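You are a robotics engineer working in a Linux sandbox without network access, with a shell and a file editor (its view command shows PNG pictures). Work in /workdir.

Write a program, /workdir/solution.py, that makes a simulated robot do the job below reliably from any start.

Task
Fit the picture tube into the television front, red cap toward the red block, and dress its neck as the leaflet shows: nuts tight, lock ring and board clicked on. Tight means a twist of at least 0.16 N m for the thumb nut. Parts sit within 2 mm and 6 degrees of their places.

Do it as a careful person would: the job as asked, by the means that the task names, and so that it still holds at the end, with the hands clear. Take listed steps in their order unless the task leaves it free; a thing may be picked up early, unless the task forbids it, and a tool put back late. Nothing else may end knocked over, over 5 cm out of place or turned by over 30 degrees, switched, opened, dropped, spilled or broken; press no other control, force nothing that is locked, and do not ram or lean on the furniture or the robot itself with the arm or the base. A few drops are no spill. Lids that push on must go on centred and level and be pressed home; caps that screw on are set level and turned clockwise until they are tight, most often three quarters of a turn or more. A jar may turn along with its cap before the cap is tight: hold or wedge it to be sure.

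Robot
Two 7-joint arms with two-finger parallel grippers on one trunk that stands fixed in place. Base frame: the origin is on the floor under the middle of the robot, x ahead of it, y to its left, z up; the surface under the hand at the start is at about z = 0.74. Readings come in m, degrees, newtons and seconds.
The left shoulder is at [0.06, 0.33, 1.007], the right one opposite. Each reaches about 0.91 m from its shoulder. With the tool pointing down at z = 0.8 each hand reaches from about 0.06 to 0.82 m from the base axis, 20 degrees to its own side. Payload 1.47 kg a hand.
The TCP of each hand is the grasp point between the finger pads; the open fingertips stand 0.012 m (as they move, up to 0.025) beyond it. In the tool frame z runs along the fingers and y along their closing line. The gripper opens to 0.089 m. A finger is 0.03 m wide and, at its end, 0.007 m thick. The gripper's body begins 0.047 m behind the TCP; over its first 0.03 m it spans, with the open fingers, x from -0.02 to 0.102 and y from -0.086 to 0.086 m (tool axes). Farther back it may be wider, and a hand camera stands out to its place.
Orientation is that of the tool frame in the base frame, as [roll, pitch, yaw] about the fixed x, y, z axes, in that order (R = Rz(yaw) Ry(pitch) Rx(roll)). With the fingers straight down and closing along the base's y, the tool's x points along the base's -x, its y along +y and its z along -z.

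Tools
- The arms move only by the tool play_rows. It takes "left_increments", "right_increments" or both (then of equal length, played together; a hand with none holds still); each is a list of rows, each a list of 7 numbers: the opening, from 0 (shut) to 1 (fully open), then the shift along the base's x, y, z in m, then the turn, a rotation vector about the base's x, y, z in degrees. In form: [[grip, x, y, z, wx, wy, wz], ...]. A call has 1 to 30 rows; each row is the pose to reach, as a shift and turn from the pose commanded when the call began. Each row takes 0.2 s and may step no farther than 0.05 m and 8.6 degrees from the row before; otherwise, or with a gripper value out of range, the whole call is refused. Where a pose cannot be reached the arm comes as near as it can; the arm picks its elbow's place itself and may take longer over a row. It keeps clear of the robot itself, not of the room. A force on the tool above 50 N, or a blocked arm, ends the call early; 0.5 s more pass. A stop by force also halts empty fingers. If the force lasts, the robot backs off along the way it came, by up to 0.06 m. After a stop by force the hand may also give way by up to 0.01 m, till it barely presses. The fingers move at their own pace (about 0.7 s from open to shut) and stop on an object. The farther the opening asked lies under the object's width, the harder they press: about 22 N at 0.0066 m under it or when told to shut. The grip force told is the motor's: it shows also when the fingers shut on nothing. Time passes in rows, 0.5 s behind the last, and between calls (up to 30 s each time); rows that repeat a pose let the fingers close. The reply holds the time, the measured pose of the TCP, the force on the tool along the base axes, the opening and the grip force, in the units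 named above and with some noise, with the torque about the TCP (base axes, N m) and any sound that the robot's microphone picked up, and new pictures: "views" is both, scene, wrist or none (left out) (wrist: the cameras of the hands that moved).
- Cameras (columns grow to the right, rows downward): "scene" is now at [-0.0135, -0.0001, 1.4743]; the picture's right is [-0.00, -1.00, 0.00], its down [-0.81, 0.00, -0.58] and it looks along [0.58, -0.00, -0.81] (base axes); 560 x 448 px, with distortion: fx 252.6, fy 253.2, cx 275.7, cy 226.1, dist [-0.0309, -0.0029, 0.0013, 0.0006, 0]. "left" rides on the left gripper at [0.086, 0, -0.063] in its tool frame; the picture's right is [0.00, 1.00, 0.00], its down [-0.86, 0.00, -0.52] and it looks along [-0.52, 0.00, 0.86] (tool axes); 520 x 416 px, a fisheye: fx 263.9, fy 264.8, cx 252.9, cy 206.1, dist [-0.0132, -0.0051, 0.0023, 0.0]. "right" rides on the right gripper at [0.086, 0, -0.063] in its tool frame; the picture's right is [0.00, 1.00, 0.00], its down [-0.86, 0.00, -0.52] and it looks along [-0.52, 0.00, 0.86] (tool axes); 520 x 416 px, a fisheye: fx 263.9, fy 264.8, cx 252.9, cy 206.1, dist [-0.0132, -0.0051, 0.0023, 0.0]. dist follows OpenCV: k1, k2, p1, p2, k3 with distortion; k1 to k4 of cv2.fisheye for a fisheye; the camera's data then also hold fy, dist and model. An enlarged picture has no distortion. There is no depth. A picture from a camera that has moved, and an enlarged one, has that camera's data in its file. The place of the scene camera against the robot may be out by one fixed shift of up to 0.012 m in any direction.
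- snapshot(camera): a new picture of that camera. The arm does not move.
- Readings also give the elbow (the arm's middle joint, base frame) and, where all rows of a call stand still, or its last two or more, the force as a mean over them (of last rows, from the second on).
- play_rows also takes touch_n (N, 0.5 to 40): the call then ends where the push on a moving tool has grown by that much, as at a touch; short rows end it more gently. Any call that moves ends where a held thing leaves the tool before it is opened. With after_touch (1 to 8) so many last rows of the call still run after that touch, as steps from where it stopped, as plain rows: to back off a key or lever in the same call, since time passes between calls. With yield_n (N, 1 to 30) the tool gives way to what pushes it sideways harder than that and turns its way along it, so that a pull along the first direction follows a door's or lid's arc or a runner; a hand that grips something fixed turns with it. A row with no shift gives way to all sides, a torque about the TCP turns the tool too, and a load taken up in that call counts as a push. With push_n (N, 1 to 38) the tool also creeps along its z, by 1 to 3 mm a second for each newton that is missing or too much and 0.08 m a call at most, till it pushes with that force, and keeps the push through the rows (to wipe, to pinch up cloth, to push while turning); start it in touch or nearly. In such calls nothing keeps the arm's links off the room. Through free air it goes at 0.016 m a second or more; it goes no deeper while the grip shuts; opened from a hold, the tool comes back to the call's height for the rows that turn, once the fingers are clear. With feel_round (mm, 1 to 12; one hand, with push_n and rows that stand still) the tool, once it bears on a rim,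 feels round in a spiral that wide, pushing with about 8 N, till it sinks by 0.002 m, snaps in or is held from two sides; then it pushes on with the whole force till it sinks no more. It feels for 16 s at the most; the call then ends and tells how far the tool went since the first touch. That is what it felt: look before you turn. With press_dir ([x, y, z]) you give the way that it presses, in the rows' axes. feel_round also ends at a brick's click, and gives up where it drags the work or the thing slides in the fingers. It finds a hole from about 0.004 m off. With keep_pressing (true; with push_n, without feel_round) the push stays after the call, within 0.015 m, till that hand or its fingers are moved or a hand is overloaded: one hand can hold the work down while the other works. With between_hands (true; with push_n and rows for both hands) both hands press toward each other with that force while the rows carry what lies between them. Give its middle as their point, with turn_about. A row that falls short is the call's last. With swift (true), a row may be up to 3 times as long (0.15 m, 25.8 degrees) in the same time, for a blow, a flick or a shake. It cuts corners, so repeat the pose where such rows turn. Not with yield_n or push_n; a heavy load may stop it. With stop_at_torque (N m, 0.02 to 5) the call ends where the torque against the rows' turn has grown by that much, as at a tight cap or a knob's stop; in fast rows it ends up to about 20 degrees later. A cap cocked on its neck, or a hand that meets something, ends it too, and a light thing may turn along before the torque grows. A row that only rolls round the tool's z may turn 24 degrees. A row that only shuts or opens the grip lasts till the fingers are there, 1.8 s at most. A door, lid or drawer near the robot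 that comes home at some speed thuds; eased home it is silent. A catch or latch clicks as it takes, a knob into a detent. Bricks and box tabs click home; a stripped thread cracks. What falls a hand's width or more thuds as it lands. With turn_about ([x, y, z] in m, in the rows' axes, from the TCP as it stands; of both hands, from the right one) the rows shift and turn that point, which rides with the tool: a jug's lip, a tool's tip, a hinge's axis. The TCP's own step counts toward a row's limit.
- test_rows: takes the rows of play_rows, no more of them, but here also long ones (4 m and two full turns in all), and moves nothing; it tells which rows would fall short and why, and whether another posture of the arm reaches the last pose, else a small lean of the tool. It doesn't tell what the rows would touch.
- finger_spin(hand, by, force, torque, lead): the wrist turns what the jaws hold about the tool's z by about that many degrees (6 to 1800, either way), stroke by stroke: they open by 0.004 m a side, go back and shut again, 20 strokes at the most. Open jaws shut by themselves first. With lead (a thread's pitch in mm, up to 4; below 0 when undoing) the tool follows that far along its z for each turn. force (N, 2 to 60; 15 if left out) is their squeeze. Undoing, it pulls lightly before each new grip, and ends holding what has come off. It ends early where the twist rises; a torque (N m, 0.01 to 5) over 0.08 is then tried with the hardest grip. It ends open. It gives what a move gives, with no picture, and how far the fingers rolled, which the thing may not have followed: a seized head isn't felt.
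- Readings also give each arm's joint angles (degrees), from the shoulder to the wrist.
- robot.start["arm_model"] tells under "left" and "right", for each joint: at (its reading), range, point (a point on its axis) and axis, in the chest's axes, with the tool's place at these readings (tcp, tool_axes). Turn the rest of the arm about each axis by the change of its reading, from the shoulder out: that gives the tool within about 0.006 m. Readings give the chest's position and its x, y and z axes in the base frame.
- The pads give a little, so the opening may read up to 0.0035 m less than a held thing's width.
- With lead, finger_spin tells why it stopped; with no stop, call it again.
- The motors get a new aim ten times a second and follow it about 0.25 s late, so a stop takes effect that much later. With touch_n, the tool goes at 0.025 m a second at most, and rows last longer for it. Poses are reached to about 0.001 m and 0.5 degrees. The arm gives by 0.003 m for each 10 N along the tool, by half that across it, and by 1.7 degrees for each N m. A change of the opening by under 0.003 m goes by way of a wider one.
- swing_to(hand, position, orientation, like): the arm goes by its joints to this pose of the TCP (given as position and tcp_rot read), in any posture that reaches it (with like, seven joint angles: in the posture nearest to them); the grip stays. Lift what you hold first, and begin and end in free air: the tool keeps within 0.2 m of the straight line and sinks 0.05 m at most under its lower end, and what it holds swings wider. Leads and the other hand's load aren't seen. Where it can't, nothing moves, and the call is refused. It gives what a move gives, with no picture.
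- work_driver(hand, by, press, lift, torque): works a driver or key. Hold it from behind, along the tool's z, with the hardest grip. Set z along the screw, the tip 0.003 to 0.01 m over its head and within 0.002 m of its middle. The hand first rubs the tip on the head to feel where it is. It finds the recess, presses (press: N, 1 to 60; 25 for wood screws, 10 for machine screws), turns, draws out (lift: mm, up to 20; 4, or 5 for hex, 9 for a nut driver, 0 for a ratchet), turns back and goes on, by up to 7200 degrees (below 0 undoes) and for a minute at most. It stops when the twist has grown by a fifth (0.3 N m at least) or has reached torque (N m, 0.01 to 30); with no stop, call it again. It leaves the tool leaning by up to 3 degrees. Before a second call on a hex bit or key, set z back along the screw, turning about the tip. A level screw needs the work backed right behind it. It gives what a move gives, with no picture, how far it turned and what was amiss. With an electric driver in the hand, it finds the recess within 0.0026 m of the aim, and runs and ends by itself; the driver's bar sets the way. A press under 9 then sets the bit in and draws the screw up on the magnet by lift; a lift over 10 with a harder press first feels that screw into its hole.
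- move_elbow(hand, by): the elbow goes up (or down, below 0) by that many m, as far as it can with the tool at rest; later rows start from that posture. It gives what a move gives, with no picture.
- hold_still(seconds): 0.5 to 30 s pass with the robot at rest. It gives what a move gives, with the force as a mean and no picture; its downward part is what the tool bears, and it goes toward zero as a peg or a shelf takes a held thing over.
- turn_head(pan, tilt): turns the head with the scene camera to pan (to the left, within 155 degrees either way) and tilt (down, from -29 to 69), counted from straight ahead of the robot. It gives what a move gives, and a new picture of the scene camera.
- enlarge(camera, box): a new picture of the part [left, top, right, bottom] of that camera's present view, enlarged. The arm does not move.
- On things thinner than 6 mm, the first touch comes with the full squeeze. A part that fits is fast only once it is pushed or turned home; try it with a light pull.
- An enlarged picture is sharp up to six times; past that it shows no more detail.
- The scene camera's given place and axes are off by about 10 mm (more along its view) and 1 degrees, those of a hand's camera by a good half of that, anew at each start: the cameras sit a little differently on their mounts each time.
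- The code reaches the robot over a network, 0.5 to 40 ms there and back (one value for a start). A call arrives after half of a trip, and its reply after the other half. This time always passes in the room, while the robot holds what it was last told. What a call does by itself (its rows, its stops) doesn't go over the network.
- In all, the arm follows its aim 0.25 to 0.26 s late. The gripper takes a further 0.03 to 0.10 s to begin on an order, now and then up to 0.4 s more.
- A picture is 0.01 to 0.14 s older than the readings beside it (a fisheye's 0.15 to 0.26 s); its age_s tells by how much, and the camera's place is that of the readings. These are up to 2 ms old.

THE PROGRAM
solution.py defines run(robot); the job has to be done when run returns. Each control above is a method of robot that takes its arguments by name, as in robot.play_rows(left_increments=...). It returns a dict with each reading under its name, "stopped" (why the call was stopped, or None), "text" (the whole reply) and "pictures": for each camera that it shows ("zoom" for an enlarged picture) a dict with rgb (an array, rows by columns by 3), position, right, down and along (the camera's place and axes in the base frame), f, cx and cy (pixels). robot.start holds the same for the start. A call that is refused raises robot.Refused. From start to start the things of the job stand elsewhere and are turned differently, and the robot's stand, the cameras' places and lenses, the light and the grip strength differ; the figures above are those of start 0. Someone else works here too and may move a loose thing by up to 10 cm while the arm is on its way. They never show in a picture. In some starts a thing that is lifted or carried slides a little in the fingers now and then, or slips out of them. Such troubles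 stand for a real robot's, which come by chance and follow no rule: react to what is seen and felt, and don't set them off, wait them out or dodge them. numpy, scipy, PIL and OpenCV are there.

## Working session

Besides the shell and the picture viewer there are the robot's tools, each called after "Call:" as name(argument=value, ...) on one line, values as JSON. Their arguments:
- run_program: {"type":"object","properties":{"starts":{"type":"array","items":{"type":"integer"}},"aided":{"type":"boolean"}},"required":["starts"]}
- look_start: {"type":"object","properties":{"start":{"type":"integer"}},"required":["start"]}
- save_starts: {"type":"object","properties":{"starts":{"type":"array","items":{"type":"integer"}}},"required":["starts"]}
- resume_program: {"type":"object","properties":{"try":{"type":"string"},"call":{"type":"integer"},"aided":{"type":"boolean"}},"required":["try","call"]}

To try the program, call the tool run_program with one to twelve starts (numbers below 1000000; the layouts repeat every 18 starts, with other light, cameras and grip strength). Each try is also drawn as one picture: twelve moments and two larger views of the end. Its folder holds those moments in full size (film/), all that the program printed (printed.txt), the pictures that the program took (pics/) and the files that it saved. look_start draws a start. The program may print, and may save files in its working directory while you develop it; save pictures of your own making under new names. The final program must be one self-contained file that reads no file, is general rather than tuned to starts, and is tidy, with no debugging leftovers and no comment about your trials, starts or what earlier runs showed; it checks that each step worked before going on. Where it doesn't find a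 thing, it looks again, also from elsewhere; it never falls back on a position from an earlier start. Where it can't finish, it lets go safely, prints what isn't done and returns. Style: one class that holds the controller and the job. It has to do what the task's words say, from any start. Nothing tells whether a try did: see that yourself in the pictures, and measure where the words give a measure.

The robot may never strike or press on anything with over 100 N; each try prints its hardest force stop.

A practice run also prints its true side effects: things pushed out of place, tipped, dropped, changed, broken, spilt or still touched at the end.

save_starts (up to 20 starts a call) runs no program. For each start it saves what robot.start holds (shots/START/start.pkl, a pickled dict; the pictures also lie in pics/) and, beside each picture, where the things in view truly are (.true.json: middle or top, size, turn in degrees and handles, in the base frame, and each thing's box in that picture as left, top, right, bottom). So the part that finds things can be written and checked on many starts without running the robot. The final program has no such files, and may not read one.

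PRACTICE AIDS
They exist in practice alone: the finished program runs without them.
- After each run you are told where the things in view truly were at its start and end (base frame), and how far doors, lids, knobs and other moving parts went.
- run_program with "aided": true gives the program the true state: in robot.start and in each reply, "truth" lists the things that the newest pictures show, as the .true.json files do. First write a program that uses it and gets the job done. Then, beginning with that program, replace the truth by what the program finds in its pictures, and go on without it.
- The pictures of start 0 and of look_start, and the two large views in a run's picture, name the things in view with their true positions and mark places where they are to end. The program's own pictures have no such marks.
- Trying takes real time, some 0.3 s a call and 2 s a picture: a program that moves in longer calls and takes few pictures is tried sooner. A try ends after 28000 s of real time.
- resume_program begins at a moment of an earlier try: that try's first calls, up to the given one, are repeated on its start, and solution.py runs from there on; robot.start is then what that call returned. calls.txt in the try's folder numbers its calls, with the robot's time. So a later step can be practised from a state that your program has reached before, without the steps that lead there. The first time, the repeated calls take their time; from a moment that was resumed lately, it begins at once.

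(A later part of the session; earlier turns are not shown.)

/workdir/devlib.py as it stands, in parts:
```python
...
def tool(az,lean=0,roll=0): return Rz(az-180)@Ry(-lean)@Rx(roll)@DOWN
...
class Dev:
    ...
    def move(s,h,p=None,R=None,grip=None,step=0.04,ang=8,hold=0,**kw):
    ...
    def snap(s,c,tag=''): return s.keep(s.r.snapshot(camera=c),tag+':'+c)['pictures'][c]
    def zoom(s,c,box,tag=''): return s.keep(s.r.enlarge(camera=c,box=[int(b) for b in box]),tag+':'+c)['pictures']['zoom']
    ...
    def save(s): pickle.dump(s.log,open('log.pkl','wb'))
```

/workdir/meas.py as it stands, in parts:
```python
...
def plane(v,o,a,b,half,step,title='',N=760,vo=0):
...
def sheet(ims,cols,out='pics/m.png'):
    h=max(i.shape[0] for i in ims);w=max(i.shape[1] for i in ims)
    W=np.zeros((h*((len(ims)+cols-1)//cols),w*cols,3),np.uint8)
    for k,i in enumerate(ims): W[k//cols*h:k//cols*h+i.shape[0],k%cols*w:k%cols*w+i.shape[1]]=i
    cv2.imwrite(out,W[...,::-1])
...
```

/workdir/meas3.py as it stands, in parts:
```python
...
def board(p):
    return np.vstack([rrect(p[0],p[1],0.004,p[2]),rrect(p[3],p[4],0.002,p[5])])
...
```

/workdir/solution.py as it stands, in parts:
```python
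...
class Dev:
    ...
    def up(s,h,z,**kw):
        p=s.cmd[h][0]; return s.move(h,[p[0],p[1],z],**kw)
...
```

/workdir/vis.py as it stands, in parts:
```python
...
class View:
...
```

View /workdir/runs/014_start3/film.png

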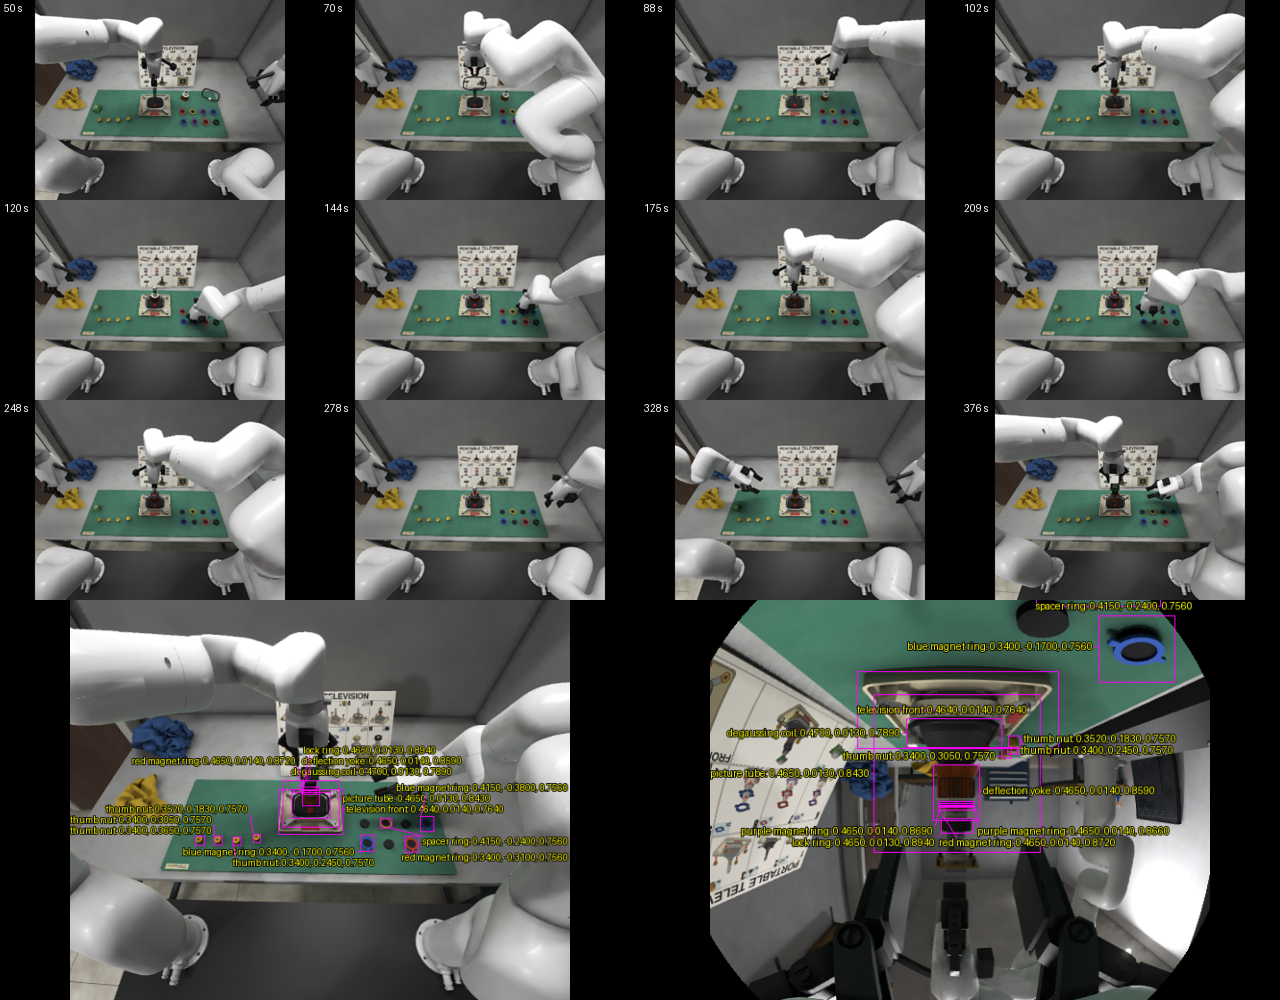

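```bash
cd /workdir; grep -n -o ".\{30\}heard.\{40\}" runs/01[34]_start3/printed.txt; grep -n "t 306.7" runs/014_start3/printed.txt; python - <<'EOF'
import pickle,numpy as np,cv2
from vis import *
from meas import plane,sheet,X,Y,Z
log=pickle.load(open('runs/014_start3/log.pkl','rb'))
def get(tag,k=0):
    l=[l for l in log if l['tag'].split(':')[0]==tag][k]
    return View(l['pic'],np.load('corr3_'+l['tag'].split(':')[1]+'.npy'))
N=np.array([0.4648-0.0005,0.0155,0.751])
sheet([plane(get('coil_side'),N,X,Z,70,5,'coil side',vo=50),plane(get('lock_side'),N,X,Z,35,5,'lock side',vo=135),
 plane(get('gripper'),np.array([0.465,0.0151,0.9843]),X,Z,130,10,'gripper',vo=60),plane(get('board_side',1),N+[0.001,0,0],X,Z,40,5,'board',vo=175)],2)
EOF
```

```text
runs/014_start3/printed.txt:11:s far along as the tool got {'heard': 'snap', 'stops so far': '1, the harde
runs/014_start3/printed.txt:54:, -0.01] w 0.0261 25.4 None {'heard': 'snap', 'stops so far': '1, the harde
11:err [ 0.1 -0.4 10.5] t 306.7 right [0.4649, 0.0151, 0.9155] [-179.9, -0.2, 0.3] J7 30.7 F [0.3, 0.5, 0.2] M [-0.02, 0.01, 0.02] w 0.038 25.6 stopped in row 13 (right hand): the force on the tool changed by as much as was asked; the commanded pose now lies on the row's line, as far along as the tool got {'heard': 'snap', 'stops so far': '1, the hardest at 50 N', 'stopped in row 13 (right hand)': "the force on the tool changed by as much as was asked; the commanded pose now lies on the row's line, as far along as the tool got"}
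```

View /workdir/pics/m.png

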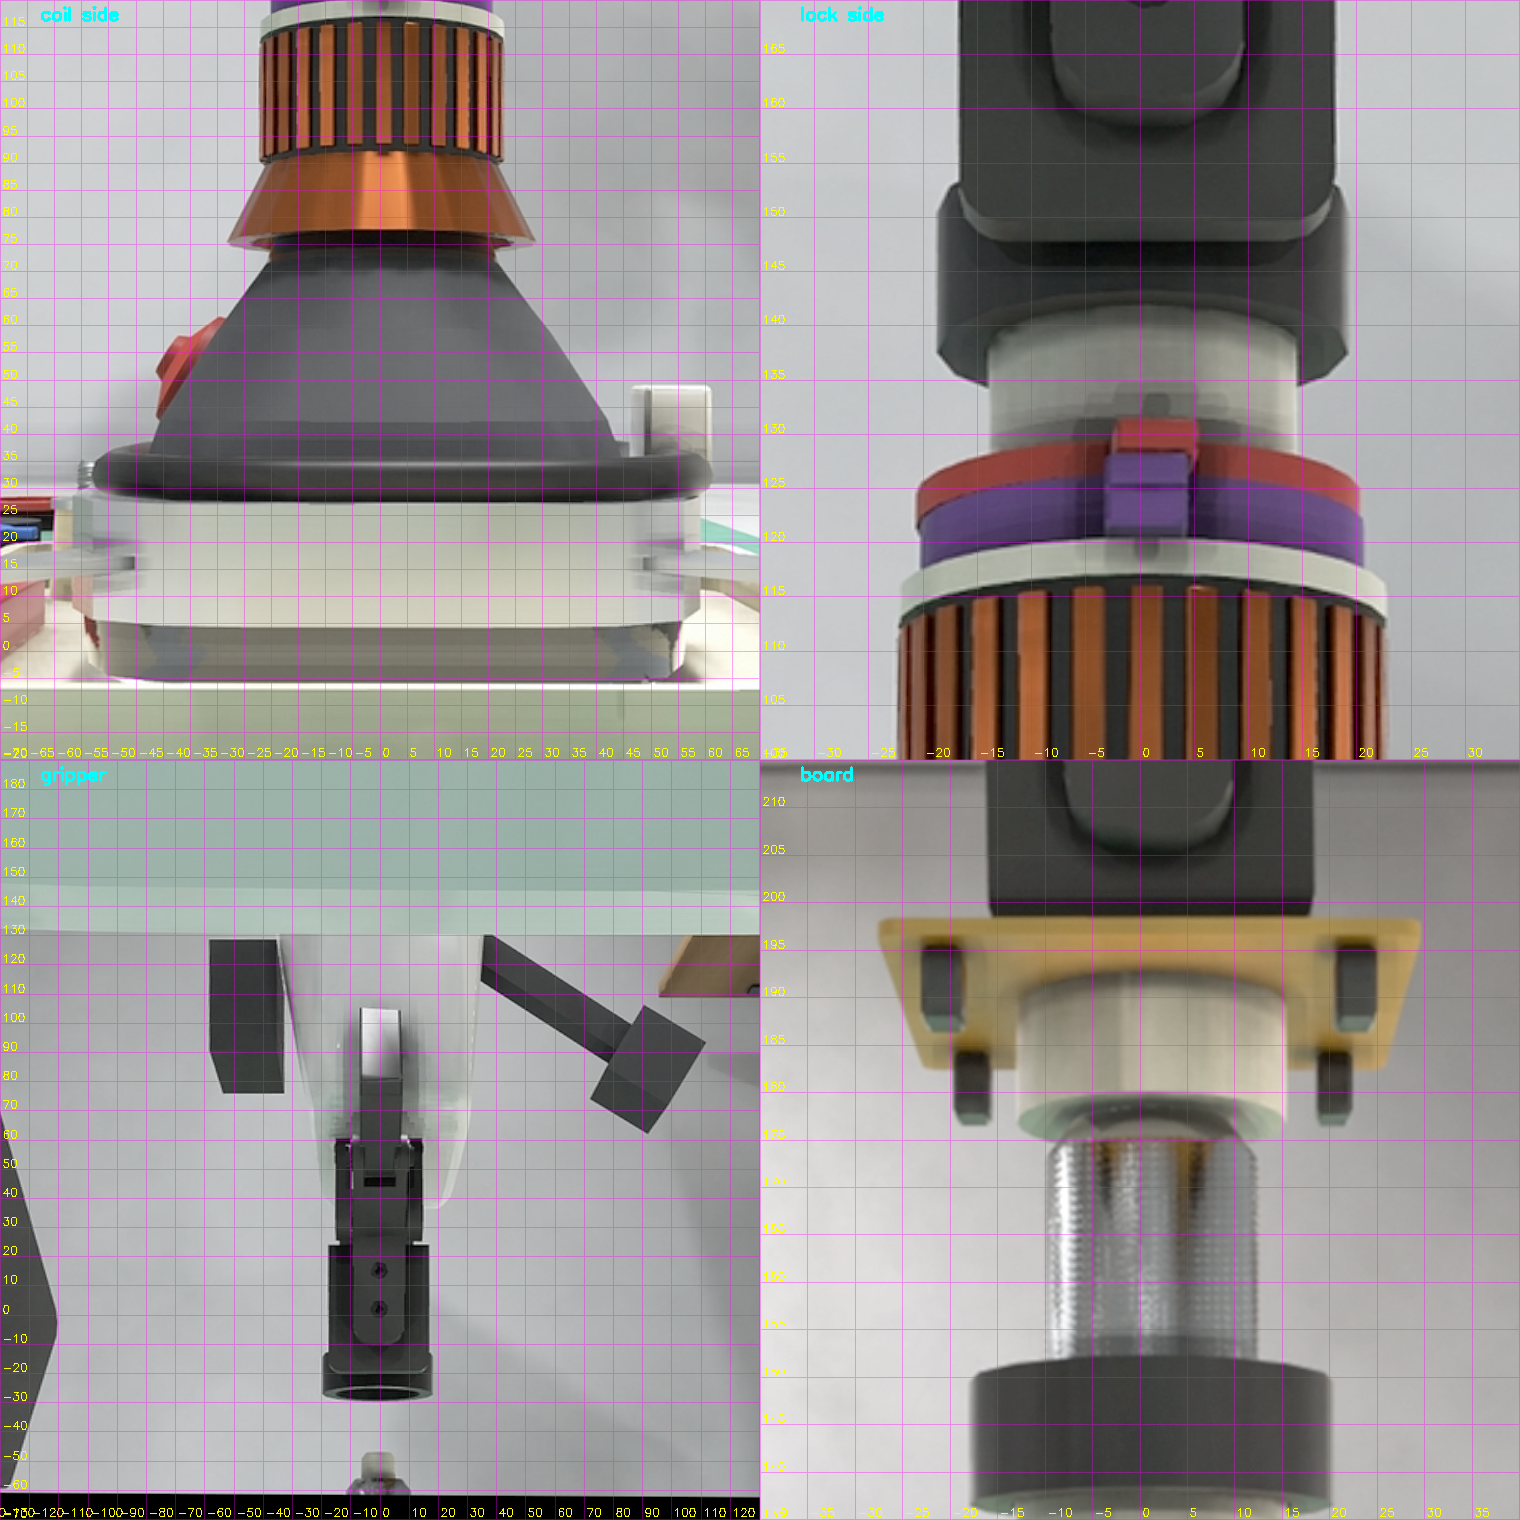

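```bash
cd /workdir; python - <<'EOF'
import json,glob,pickle,numpy as np
SH={'L':np.array([0.06,0.33]),'R':np.array([0.06,-0.33])}
for s in range(18):
    T={}
    for f in sorted(glob.glob(f'shots/{s}/pics/*.true.json')):
        for t in json.load(open(f))['things']:
            T[(t['name'],tuple(t['centre']))]=t
    g=lambda n:[t for k,t in T.items() if n in k[0]]
    d=lambda p:'L%.2f R%.2f'%tuple(np.linalg.norm(np.array(p[:2])-SH[h]) for h in 'LR')
    f=g('front')[0]; y=np.radians(f['yaw']); clip=np.array(f['centre'][:2])+0.06*np.array([-np.sin(y),np.cos(y)])
    o=lambda n:' '.join('(%.3f,%.3f|%d,t%d)'%(*t['centre'][:2],t['yaw'],t['tilt']) for t in g(n))
    print(s,'F',o('front'),d(f['centre']),'clip',d(clip),'| T',o('tube'),'| C',o('coil'),d(g('coil')[0]['centre']) if g('coil') else '','| Y',o('yoke'),'| K',o('lock'))
    print('     rings',' '.join(t['name'][0]+'(%.2f,%.2f|%d,z%d)'%(*t['centre'][:2],t['yaw'],t['centre'][2]*1000-747) for t in g('magnet')+g('spacer')),'nuts',' '.join('(%.2f,%.2f)'%tuple(t['centre'][:2]) for t in g('nut')))
st=pickle.load(open('shots/3/start.pkl','rb'))
print(st.keys()); print(json.dumps(st['arm_model']['left'],default=lambda x:np.asarray(x).tolist())[:1500])
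EOF
```

```text
0 F (0.448,0.053|86,t0) L0.48 R0.55 clip L0.43 R0.51 | T (0.477,0.294|-89,t0) | C (0.567,-0.338|-153,t0) L0.84 R0.51 | Y (0.517,-0.200|149,t0) | K (0.329,-0.374|170,t0)
     rings p(0.34,-0.22|1,z9) p(0.41,-0.29|1,z9) r(0.41,-0.15|1,z9) r(0.34,-0.29|1,z9) b(0.41,-0.36|1,z9) b(0.34,-0.15|1,z9) s(0.41,-0.22|-89,z9) nuts (0.35,0.37) (0.33,0.32) (0.33,0.26) (0.33,0.20)
1 F (0.565,0.015|-90,t0) L0.60 R0.61 clip L0.65 R0.66 | T (0.585,0.275|-90,t0) | C (0.651,-0.388|-147,t0) L0.93 R0.59 | Y (0.679,-0.166|174,t0) | K (0.440,-0.380|-90,t0)
     rings p(0.44,-0.24|0,z9) p(0.52,-0.31|0,z9) r(0.52,-0.17|0,z9) r(0.44,-0.31|0,z9) b(0.52,-0.38|0,z9) b(0.44,-0.17|0,z9) s(0.52,-0.24|-90,z9) nuts (0.42,0.35) (0.44,0.30) (0.44,0.26) (0.44,0.18)
2 F (0.515,0.065|-90,t0) L0.53 R0.60 clip L0.58 R0.65 | T (0.535,0.325|-90,t0) | C (0.574,-0.403|-88,t5) L0.90 R0.52 | Y (0.577,-0.102|71,t0) | K (0.390,-0.330|-90,t0)
     rings p(0.39,-0.19|0,z9) p(0.47,-0.26|0,z9) r(0.47,-0.12|0,z9) r(0.39,-0.26|0,z9) b(0.47,-0.33|0,z9) b(0.39,-0.12|0,z9) s(0.47,-0.19|-90,z9) nuts (0.39,0.41) (0.39,0.35) (0.39,0.29) (0.38,0.22)
3 F (0.465,0.015|-90,t0) L0.51 R0.53 clip L0.56 R0.58 | T (0.485,0.275|-90,t0) | C (0.567,-0.400|65,t0) L0.89 R0.51 | Y (0.535,-0.200|-90,t0) | K (0.340,-0.380|-90,t0)
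     rings p(0.34,-0.24|0,z9) p(0.41,-0.31|0,z9) r(0.41,-0.17|0,z9) r(0.34,-0.31|0,z9) b(0.41,-0.38|0,z9) b(0.34,-0.17|0,z9) s(0.41,-0.24|-90,z9) nuts (0.34,0.36) (0.34,0.30) (0.34,0.24) (0.35,0.18)
4 F (0.515,0.173|-90,t0) L0.48 R0.68 clip L0.54 R0.72 | T (0.534,0.433|-90,t0) | C (0.613,-0.198|-123,t0) L0.76 R0.57 | Y (0.561,-0.058|45,t0) | K (0.391,-0.222|-90,t0)
     rings p(0.39,-0.08|0,z9) p(0.47,-0.15|0,z9) r(0.47,-0.01|0,z9) r(0.39,-0.15|0,z9) b(0.47,-0.22|0,z9) b(0.39,-0.01|0,z9) s(0.47,-0.08|-90,z9) nuts (0.39,0.52) (0.39,0.46) (0.39,0.40) (0.39,0.34)
5 F (0.515,0.165|-90,t0) L0.48 R0.67 clip L0.54 R0.71 | T (0.527,0.407|-76,t0) | C (0.650,-0.230|-117,t6) L0.81 R0.60 | Y (0.574,-0.015|-54,t0) | K (0.390,-0.230|-90,t0)
     rings p(0.39,-0.09|0,z9) p(0.47,-0.16|0,z9) r(0.47,-0.02|0,z9) r(0.39,-0.16|0,z9) b(0.47,-0.23|0,z9) b(0.39,-0.02|0,z9) s(0.47,-0.09|-90,z9) nuts (0.38,0.51) (0.39,0.46) (0.39,0.40) (0.39,0.34)
6 F (0.515,0.065|-90,t0) L0.53 R0.60 clip L0.58 R0.65 | T (0.535,0.325|-90,t0) | C (0.611,-0.320|-13,t0) L0.85 R0.55 | Y (0.311,-0.056|-117,t0) | K (0.390,-0.330|-90,t0)
     rings p(0.39,-0.19|0,z9) p(0.47,-0.26|0,z9) r(0.47,-0.12|0,z9) r(0.39,-0.26|0,z9) b(0.47,-0.33|0,z9) b(0.39,-0.12|0,z9) s(0.47,-0.19|-90,z9) nuts (0.39,0.41) (0.40,0.35) (0.40,0.30) (0.38,0.22)
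7 F (0.465,0.015|-90,t0) L0.51 R0.53 clip L0.56 R0.58 | T (0.488,0.290|-175,t0) | C (0.595,-0.313|-84,t0) L0.84 R0.54 | Y (0.300,-0.072|29,t0) | K (0.340,-0.380|-90,t0)
     rings p(0.34,-0.24|0,z9) p(0.41,-0.31|0,z9) r(0.41,-0.17|0,z9) r(0.34,-0.31|0,z9) b(0.41,-0.38|0,z9) b(0.34,-0.17|0,z9) s(0.41,-0.24|-90,z9) nuts (0.36,0.38) (0.34,0.29) (0.34,0.24) (0.34,0.18)
8 F (0.465,0.166|-90,t0) L0.44 R0.64 clip L0.49 R0.68 | T (0.484,0.426|-90,t0) | C (0.536,-0.114|-9,t0) L0.65 R0.52 | Y (0.522,-0.314|128,t7) | K (0.328,-0.229|-168,t0)
     rings p(0.34,-0.09|0,z9) p(0.41,-0.16|0,z9) r(0.41,-0.02|0,z9) r(0.34,-0.16|0,z9) b(0.42,-0.23|0,z9) b(0.34,-0.02|0,z9) s(0.41,-0.09|-90,z9) nuts (0.34,0.52) (0.35,0.47) (0.33,0.41) (0.34,0.34)
9 F (0.465,0.015|-90,t0) L0.51 R0.53 clip L0.56 R0.58 | T (0.467,0.277|175,t0) | C (0.623,-0.323|45,t5) L0.86 R0.56 | Y (0.296,-0.069|15,t0) | K (0.340,-0.380|-90,t0)
     rings p(0.34,-0.24|0,z9) p(0.41,-0.31|0,z9) r(0.41,-0.17|0,z9) r(0.34,-0.31|0,z9) b(0.41,-0.38|0,z9) b(0.34,-0.17|0,z9) s(0.41,-0.24|-90,z9) nuts (0.33,0.38) (0.34,0.29) (0.34,0.24) (0.34,0.18)
10 F (0.615,0.065|-90,t0) L0.62 R0.68 clip L0.67 R0.73 | T (0.635,0.325|-90,t0) | C (0.770,-0.288|115,t5) L0.94 R0.71 | Y (0.684,-0.100|124,t0) | K (0.490,-0.330|-90,t0)
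     rings p(0.49,-0.19|0,z9) p(0.56,-0.26|0,z9) r(0.56,-0.12|0,z9) r(0.49,-0.26|0,z9) b(0.56,-0.33|0,z9) b(0.49,-0.12|0,z9) s(0.56,-0.19|-90,z9) nuts (0.49,0.41) (0.49,0.35) (0.47,0.30) (0.49,0.23)
11 F (0.461,0.021|-90,t0) L0.51 R0.53 clip L0.55 R0.58 | T (0.480,0.281|-90,t0) | C (0.568,-0.405|45,t6) L0.89 R0.51 | Y (0.511,-0.157|-46,t0) | K (0.324,-0.370|147,t0)
     rings p(0.34,-0.23|0,z9) p(0.41,-0.30|0,z9) r(0.41,-0.16|0,z9) r(0.34,-0.30|0,z9) b(0.41,-0.37|0,z9) b(0.34,-0.16|0,z9) s(0.41,-0.23|-90,z9) nuts (0.34,0.36) (0.34,0.31) (0.34,0.25) (0.34,0.19)
12 F (0.565,0.065|-90,t0) L0.57 R0.64 clip L0.62 R0.69 | T (0.585,0.325|-90,t0) | C (0.657,-0.375|-72,t0) L0.92 R0.60 | Y (0.424,-0.051|-97,t0) | K (0.423,-0.344|23,t0)
     rings p(0.44,-0.19|0,z9) p(0.52,-0.26|0,z9) r(0.52,-0.12|0,z9) r(0.44,-0.26|0,z9) b(0.52,-0.33|0,z9) b(0.44,-0.12|0,z9) s(0.52,-0.19|-90,z9) nuts (0.44,0.41) (0.45,0.37) (0.44,0.29) (0.44,0.23)
13 F (0.479,0.168|-116,t0) L0.45 R0.65 clip L0.51 R0.67 | T (0.485,0.425|-90,t0) | C (0.615,-0.244|-158,t4) L0.80 R0.56 | Y (0.498,-0.064|-156,t0) | K (0.340,-0.230|-90,t0)
     rings p(0.34,-0.09|0,z9) p(0.41,-0.16|0,z9) r(0.41,-0.02|0,z9) r(0.34,-0.16|0,z9) b(0.41,-0.23|0,z9) b(0.34,-0.02|0,z9) s(0.41,-0.09|-90,z9) nuts (0.34,0.52) (0.34,0.46) (0.34,0.40) (0.34,0.34)
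14 F (0.510,0.075|-90,t0) L0.52 R0.61 clip L0.57 R0.65 | T (0.530,0.335|-90,t0) | C (0.609,-0.364|157,t5) L0.88 R0.55 | Y (0.644,-0.212|96,t0) | K (0.385,-0.320|-90,t0)
     rings p(0.39,-0.18|0,z9) p(0.46,-0.25|0,z9) r(0.46,-0.11|0,z9) r(0.39,-0.25|0,z9) b(0.46,-0.32|0,z9) b(0.39,-0.11|0,z9) s(0.46,-0.18|-90,z9) nuts (0.38,0.42) (0.37,0.34) (0.39,0.30) (0.39,0.23)
15 F (0.495,0.059|58,t0) L0.51 R0.58 clip L0.45 R0.57 | T (0.535,0.325|-90,t0) | C (0.582,-0.330|73,t0) L0.84 R0.52 | Y (0.563,-0.142|-166,t0) | K (0.390,-0.330|-90,t0)
     rings p(0.39,-0.19|0,z9) p(0.47,-0.26|0,z9) r(0.47,-0.12|0,z9) r(0.39,-0.26|0,z9) b(0.47,-0.33|0,z9) b(0.39,-0.12|0,z9) s(0.47,-0.19|-90,z9) nuts (0.39,0.41) (0.39,0.35) (0.37,0.31) (0.38,0.25)
16 F (0.452,0.101|135,t0) L0.45 R0.58 clip L0.44 R0.52 | T (0.501,0.364|-162,t0) | C (0.572,-0.249|145,t0) L0.77 R0.52 | Y (0.535,-0.100|-90,t0) | K (0.340,-0.280|-90,t0)
     rings p(0.34,-0.14|0,z9) p(0.41,-0.21|0,z9) r(0.41,-0.07|0,z9) r(0.34,-0.21|0,z9) b(0.41,-0.28|0,z9) b(0.34,-0.07|0,z9) s(0.41,-0.14|-90,z9) nuts (0.34,0.47) (0.33,0.41) (0.32,0.35) (0.34,0.28)
17 F (0.507,0.169|-90,t0) L0.48 R0.67 clip L0.53 R0.71 | T (0.527,0.429|-90,t0) | C (0.646,-0.240|86,t5) L0.82 R0.59 | Y (0.553,-0.009|28,t0) | K (0.382,-0.225|-90,t0)
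     rings p(0.38,-0.09|0,z9) p(0.46,-0.16|0,z9) r(0.46,-0.02|0,z9) r(0.38,-0.15|0,z9) b(0.46,-0.23|0,z9) b(0.38,-0.01|0,z9) s(0.46,-0.09|-90,z9) nuts (0.38,0.52) (0.38,0.46) (0.38,0.40) (0.36,0.34)
dict_keys(['stopped', 'text', 't', 'left_position', 'left_tcp_rot', 'left_force', 'left_moment', 'left_grip_width', 'left_finger_force', 'left_joint angles', 'left_elbow', 'right_position', 'right_tcp_rot', 'right_force', 'right_moment', 'right_grip_width', 'right_finger_force', 'right_joint angles', 'right_elbow', 'chest position', 'chest axes', 'head pan, tilt', 'pictures', 'arm_model'])
{"at": [35.85, -9.59, 4.1, 112.52, 0.75, 76.93, -140.27], "range": [[-175.0, 175.0], [-116.0, 118.0], [-175.0, 175.0], [-3.0, 181.0], [-175.0, 175.0], [-95.0, 178.0], [-175.0, 175.0]], "point": [[0.06, 0.33, 0.0], [0.06, 0.33, 0.0], [0.0204, 0.3586, 0.2889], [0.0601, 0.3253, 0.2976], [0.3295, 0.1001, 0.2964], [0.3295, 0.1001, 0.2964], [0.3881, 0.0513, 0.1995]], "axis": [[0.0, 0.0, -1.0], [0.5857, 0.8105, 0.0], [0.135, -0.0975, -0.986], [0.6413, 0.7672, 0.0119], [-0.7494, 0.623, 0.2242], [0.6391, 0.7691, -0.0009], [-0.0011, 0.002, 1.0]], "slides": [false, false, false, false, false, false, false], "tcp": [0.3882, 0.051, 0.0497], "tool_axes": [[-1.0, -0.0001, -0.0011], [-0.0001, 1.0, -0.002], [0.0011, -0.002, -1.0]]}
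```

```bash
mkdir -p /workdir/src; cd /workdir; cat > src/10_head.py <<'EOF'
"""Assembles the television: tube, thumb nuts, coil, yoke, rings, lock ring and board.

Poses are 4x4 matrices in the base frame, in metres. Shapes are given in millimetres, in a frame at the
foot of each part: x along the long side of the television, -y toward the red block, z up.
"""
from types import SimpleNamespace

import cv2
import numpy as np
from scipy.optimize import least_squares
from scipy.spatial.transform import Rotation

MM = 0.001
UP = np.array([0.0, 0.0, 1.0])
FLIP = np.diag([1.0, -1.0, -1.0, 1.0])
CORNERS = ((1, 1), (-1, -1), (-1, 1), (1, -1))
inv = np.linalg.inv
norm = np.linalg.norm


def frame(x=0.0, y=0.0, z=0.0, yaw=0.0, pitch=0.0, roll=0.0):
    pose = np.eye(4)
    pose[:3, :3] = Rotation.from_euler("ZYX", [yaw, pitch, roll], degrees=True).as_matrix()
    pose[:3, 3] = x, y, z
    return pose


def shifted(pose, x=0.0, y=0.0, z=0.0):
    pose = pose.copy()
    pose[:3, 3] += x, y, z
    return pose


def apply(pose, points):
    return np.asarray(points, float) @ pose[:3, :3].T + pose[:3, 3]


def wrap(angle):
    return (angle + 180.0) % 360.0 - 180.0


def heading(vector):
    return np.degrees(np.arctan2(vector[1], vector[0]))


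def tilt(pose):
    return np.degrees(np.arccos(min(1.0, abs(pose[2, 2]))))


def turn_vector(pose):
    return Rotation.from_matrix(pose[:3, :3]).as_rotvec(degrees=True)


def unit(vectors):
    return vectors / np.maximum(norm(vectors, axis=-1, keepdims=True), 1e-12)


def line(start, end, top, bottom=None, radius=0.0, step=4.0):
    """Samples of a straight edge that has the material on its left.

    A row holds a point, the tangent, the depth of the wall under the point, and the radius of a round rod.
    """
    start, end = np.array(start, float), np.array(end, float)
    count = max(1, round(norm(end - start) / step))
    rows = np.zeros((count, 8))
    rows[:, :2] = start + (end - start) * ((np.arange(count) + 0.5) / count)[:, None]
    rows[:, 2:] = top, *unit(end - start), 0.0, 0.0 if bottom is None else top - bottom, radius
    return rows


def arc(radius, top, bottom=None, centre=(0, 0), span=(0, 360), step=3.0):
    """Samples of a round edge; a span that runs backward makes it the edge of a hole."""
    count = max(6, round(radius * np.radians(abs(span[1] - span[0])) / step))
    angles = np.radians(span[0] + (span[1] - span[0]) * (np.arange(count) + 0.5) / count)
    way = np.sign(span[1] - span[0])
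    rows = np.zeros((count, 8))
    rows[:, :2] = centre + radius * np.c_[np.cos(angles), np.sin(angles)]
    rows[:, 3:5] = way * np.c_[-np.sin(angles), np.cos(angles)]
    rows[:, 2], rows[:, 6] = top, 0.0 if bottom is None else top - bottom
    return rows


def hole(radius, top, bottom=None, centre=(0, 0), step=3.0):
    return arc(radius, top, bottom, centre, (360, 0), step)


def sides(half_x, half_y, corner, top, bottom=None, inward=False, step=4.0):
    """The four straight sides of a rectangle, without its corners."""
    x, y = half_x - corner, half_y - corner
    ends = [((-x, -half_y), (x, -half_y)), ((half_x, -y), (half_x, y)),
            ((x, half_y), (-x, half_y)), ((-half_x, y), (-half_x, -y))]
    return np.vstack([line(*(pair[::-1] if inward else pair), top, bottom, step=step) for pair in ends])


def shank(radius, bottom, top):
    """The two outlines of an upright cylinder."""
    return np.array([[0, 0, z, 0, 0, 1, 0, side * radius] for z in np.arange(bottom, top, 3.0) for side in (1, -1)])


def mirrored(rows):
    """A quarter of a shape, repeated in all four quadrants."""
    return np.vstack([rows * [x, y, 1, y, x, 1, 1, 1] for x, y in CORNERS])
EOF
python - <<'EOF'
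import pickle,numpy as np
log=pickle.load(open('/workdir/runs/013_start3/log.pkl','rb'))
for l in log[:12]:
    p=l['pic']; print(l['tag'],{k:(np.round(v,4).tolist() if k!='rgb' and not isinstance(v,str) else '') for k,v in p.items()},p['rgb'].shape)
log=pickle.load(open('/workdir/runs/005_start5/log.pkl','rb'))
for l in log:
    p=l['pic']
    if 'scene' in l['tag']: print(l['tag'],{k:(np.round(v,4).tolist() if k!='rgb' and not isinstance(v,str) else '') for k,v in p.items()},p['rgb'].shape)
EOF
ls runs/002_start1/pics runs/003_start5/pics | head -40; grep -n "scene" runs/002_start1/solution.py | tail -5; cat runs/002_start1/pics/*zoom.json | head -c 1500
```

```text
coil_hover:right {'position': [0.4386, -0.3403, 0.9636], 'right': [0.4228, 0.9062, -0.0009], 'down': [0.7758, -0.3615, 0.5171], 'along': [0.4683, -0.2194, -0.8559], 'f': 686.4, 'cx': 256.3, 'cy': 207.5, 'age_s': 0.251, 'rgb': ''} (520, 520, 3)
coil_low:right {'position': [0.4377, -0.3401, 0.8728], 'right': [0.423, 0.9061, -0.0006], 'down': [0.7756, -0.3618, 0.5172], 'along': [0.4684, -0.2192, -0.8559], 'f': 263.9, 'cx': 252.9, 'cy': 206.1, 'fy': 264.8, 'dist': [-0.0132, -0.0051, 0.0023, 0.0], 'model': '', 'age_s': 0.239, 'rgb': ''} (416, 520, 3)
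coil_held:right {'position': [0.4378, -0.3405, 0.8924], 'right': [0.4234, 0.9059, -0.0007], 'down': [0.7759, -0.3622, 0.5165], 'along': [0.4677, -0.2191, -0.8563], 'f': 263.9, 'cx': 252.9, 'cy': 206.1, 'fy': 264.8, 'dist': [-0.0132, -0.0051, 0.0023, 0.0], 'model': '', 'age_s': 0.247, 'rgb': ''} (416, 520, 3)
coil_over:right {'position': [0.6095, 0.0145, 1.0627], 'right': [-0.0015, -1.0, 0.0005], 'down': [-0.8573, 0.0016, 0.5149], 'along': [-0.5149, 0.0003, -0.8573], 'f': 263.9, 'cx': 252.9, 'cy': 206.1, 'fy': 264.8, 'dist': [-0.0132, -0.0051, 0.0023, 0.0], 'model': '', 'age_s': 0.236, 'rgb': ''} (416, 520, 3)
coil_mid:right {'position': [0.6077, 0.0153, 0.9232], 'right': [-0.0017, -1.0, 0.0009], 'down': [-0.8572, 0.0019, 0.515], 'along': [-0.515, 0.0001, -0.8572], 'f': 263.9, 'cx': 252.9, 'cy': 206.1, 'fy': 264.8, 'dist': [-0.0132, -0.0051, 0.0023, 0.0], 'model': '', 'age_s': 0.233, 'rgb': ''} (416, 520, 3)
coil_down:right {'position': [0.608, 0.0149, 0.9174], 'right': [-0.0014, -1.0, 0.001], 'down': [-0.8564, 0.0017, 0.5163], 'along': [-0.5163, -0.0001, -0.8564], 'f': 263.9, 'cx': 252.9, 'cy': 206.1, 'fy': 264.8, 'dist': [-0.0132, -0.0051, 0.0023, 0.0], 'model': '', 'age_s': 0.251, 'rgb': ''} (416, 520, 3)
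coil_placed:right {'position': [0.6086, 0.014, 0.963], 'right': [-0.0016, -1.0, 0.0006], 'down': [-0.8566, 0.0017, 0.5159], 'along': [-0.5159, 0.0003, -0.8566], 'f': 263.9, 'cx': 252.9, 'cy': 206.1, 'fy': 264.8, 'dist': [-0.0132, -0.0051, 0.0023, 0.0], 'model': '', 'age_s': 0.238, 'rgb': ''} (416, 520, 3)
coil_check:right {'position': [0.4549, 0.0262, 1.0829], 'right': [0.708, 0.7062, -0.0], 'down': [0.6043, -0.6057, 0.5176], 'along': [0.3654, -0.3666, -0.8556], 'f': 590.6, 'cx': 256.1, 'cy': 623.7, 'age_s': 0.246, 'rgb': ''} (520, 520, 3)
yoke_hover:right {'position': [0.5354, -0.116, 0.9329], 'right': [1.0, 0.0004, 0.0003], 'down': [0.0002, -0.8554, 0.5178], 'along': [0.0005, -0.5178, -0.8554], 'f': 878.0, 'cx': 253.7, 'cy': 236.1, 'age_s': 0.24, 'rgb': ''} (520, 520, 3)
yoke_over:right {'position': [0.4649, 0.1014, 1.0925], 'right': [1.0, 0.0004, 0.0002], 'down': [0.0003, -0.8554, 0.5179], 'along': [0.0004, -0.5179, -0.8554], 'f': 620.7, 'cx': 253.6, 'cy': 219.5, 'age_s': 0.236, 'rgb': ''} (520, 520, 3)
yoke_down:right {'position': [0.4654, 0.1004, 0.9672], 'right': [1.0, 0.0001, 0.0004], 'down': [-0.0002, -0.8554, 0.518], 'along': [0.0004, -0.518, -0.8554], 'f': 593.7, 'cx': 258.0, 'cy': 128.3, 'age_s': 0.239, 'rgb': ''} (520, 520, 3)
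yoke_placed:right {'position': [0.4658, 0.1016, 1.0521], 'right': [1.0, -0.0001, 0.0002], 'down': [-0.0002, -0.8556, 0.5176], 'along': [0.0001, -0.5176, -0.8556], 'f': 722.7, 'cx': 259.4, 'cy': 282.6, 'age_s': 0.256, 'rgb': ''} (520, 520, 3)
runs/002_start1/pics:
000_left.json
000_left.png
000_right.json
000_right.png
000_scene.json
000_scene.png

runs/003_start5/pics:
000_left.json
000_left.png
000_right.json
000_right.png
000_scene.json
000_scene.png
001_zoom.json
001_zoom.png
002_zoom.json
002_zoom.png
003_zoom.json
003_zoom.png
004_zoom.json
004_zoom.png
005_zoom.json
005_zoom.png
006_zoom.json
006_zoom.png
007_zoom.json
007_zoom.png
008_zoom.json
008_zoom.pnggrep: runs/002_start1/solution.py: No such file or directory
cat: 'runs/002_start1/pics/*zoom.json': No such file or directory
```

```bash
cd /workdir; cat > e.py <<'EOF'
import cv2
def run(robot):
    d=Dev(robot)
    d.move('left',[0.30,0.47,1.07],tool(0)); d.move('right',[0.30,-0.47,1.07],tool(0),hold=2)
    pic=d.snap('scene','park')
    c=np.log(pic['rgb'].astype(np.float32)+10); u,v=c[...,0]-c[...,1],c[...,2]-c[...,1]
    m=(np.hypot(u+0.5,v+0.2)<0.25).astype(np.uint8)
    m=cv2.morphologyEx(m,cv2.MORPH_CLOSE,np.ones((9,9),np.uint8))
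    n,lab,st,_=cv2.connectedComponentsWithStats(m); k=1+np.argmax(st[1:,4]); x,y,w,h=st[k,:4]; print('mat',x,y,w,h)
    x0,x1,y0,y1=x-10,x+w+20,y-30,y+h+10
    n=3; W=(x1-x0)/n
    for i in range(n):
        p=d.zoom('scene',[x0+i*W-3,y0,x0+(i+1)*W+3,y1],'tile'); print(p['rgb'].shape,p['f'],p['cx'],p['cy'],[x0+i*W-3,y0,x0+(i+1)*W+3,y1])
    d.save()
EOF
cat devlib.py e.py > solution.py
```

```text
(no output)
```

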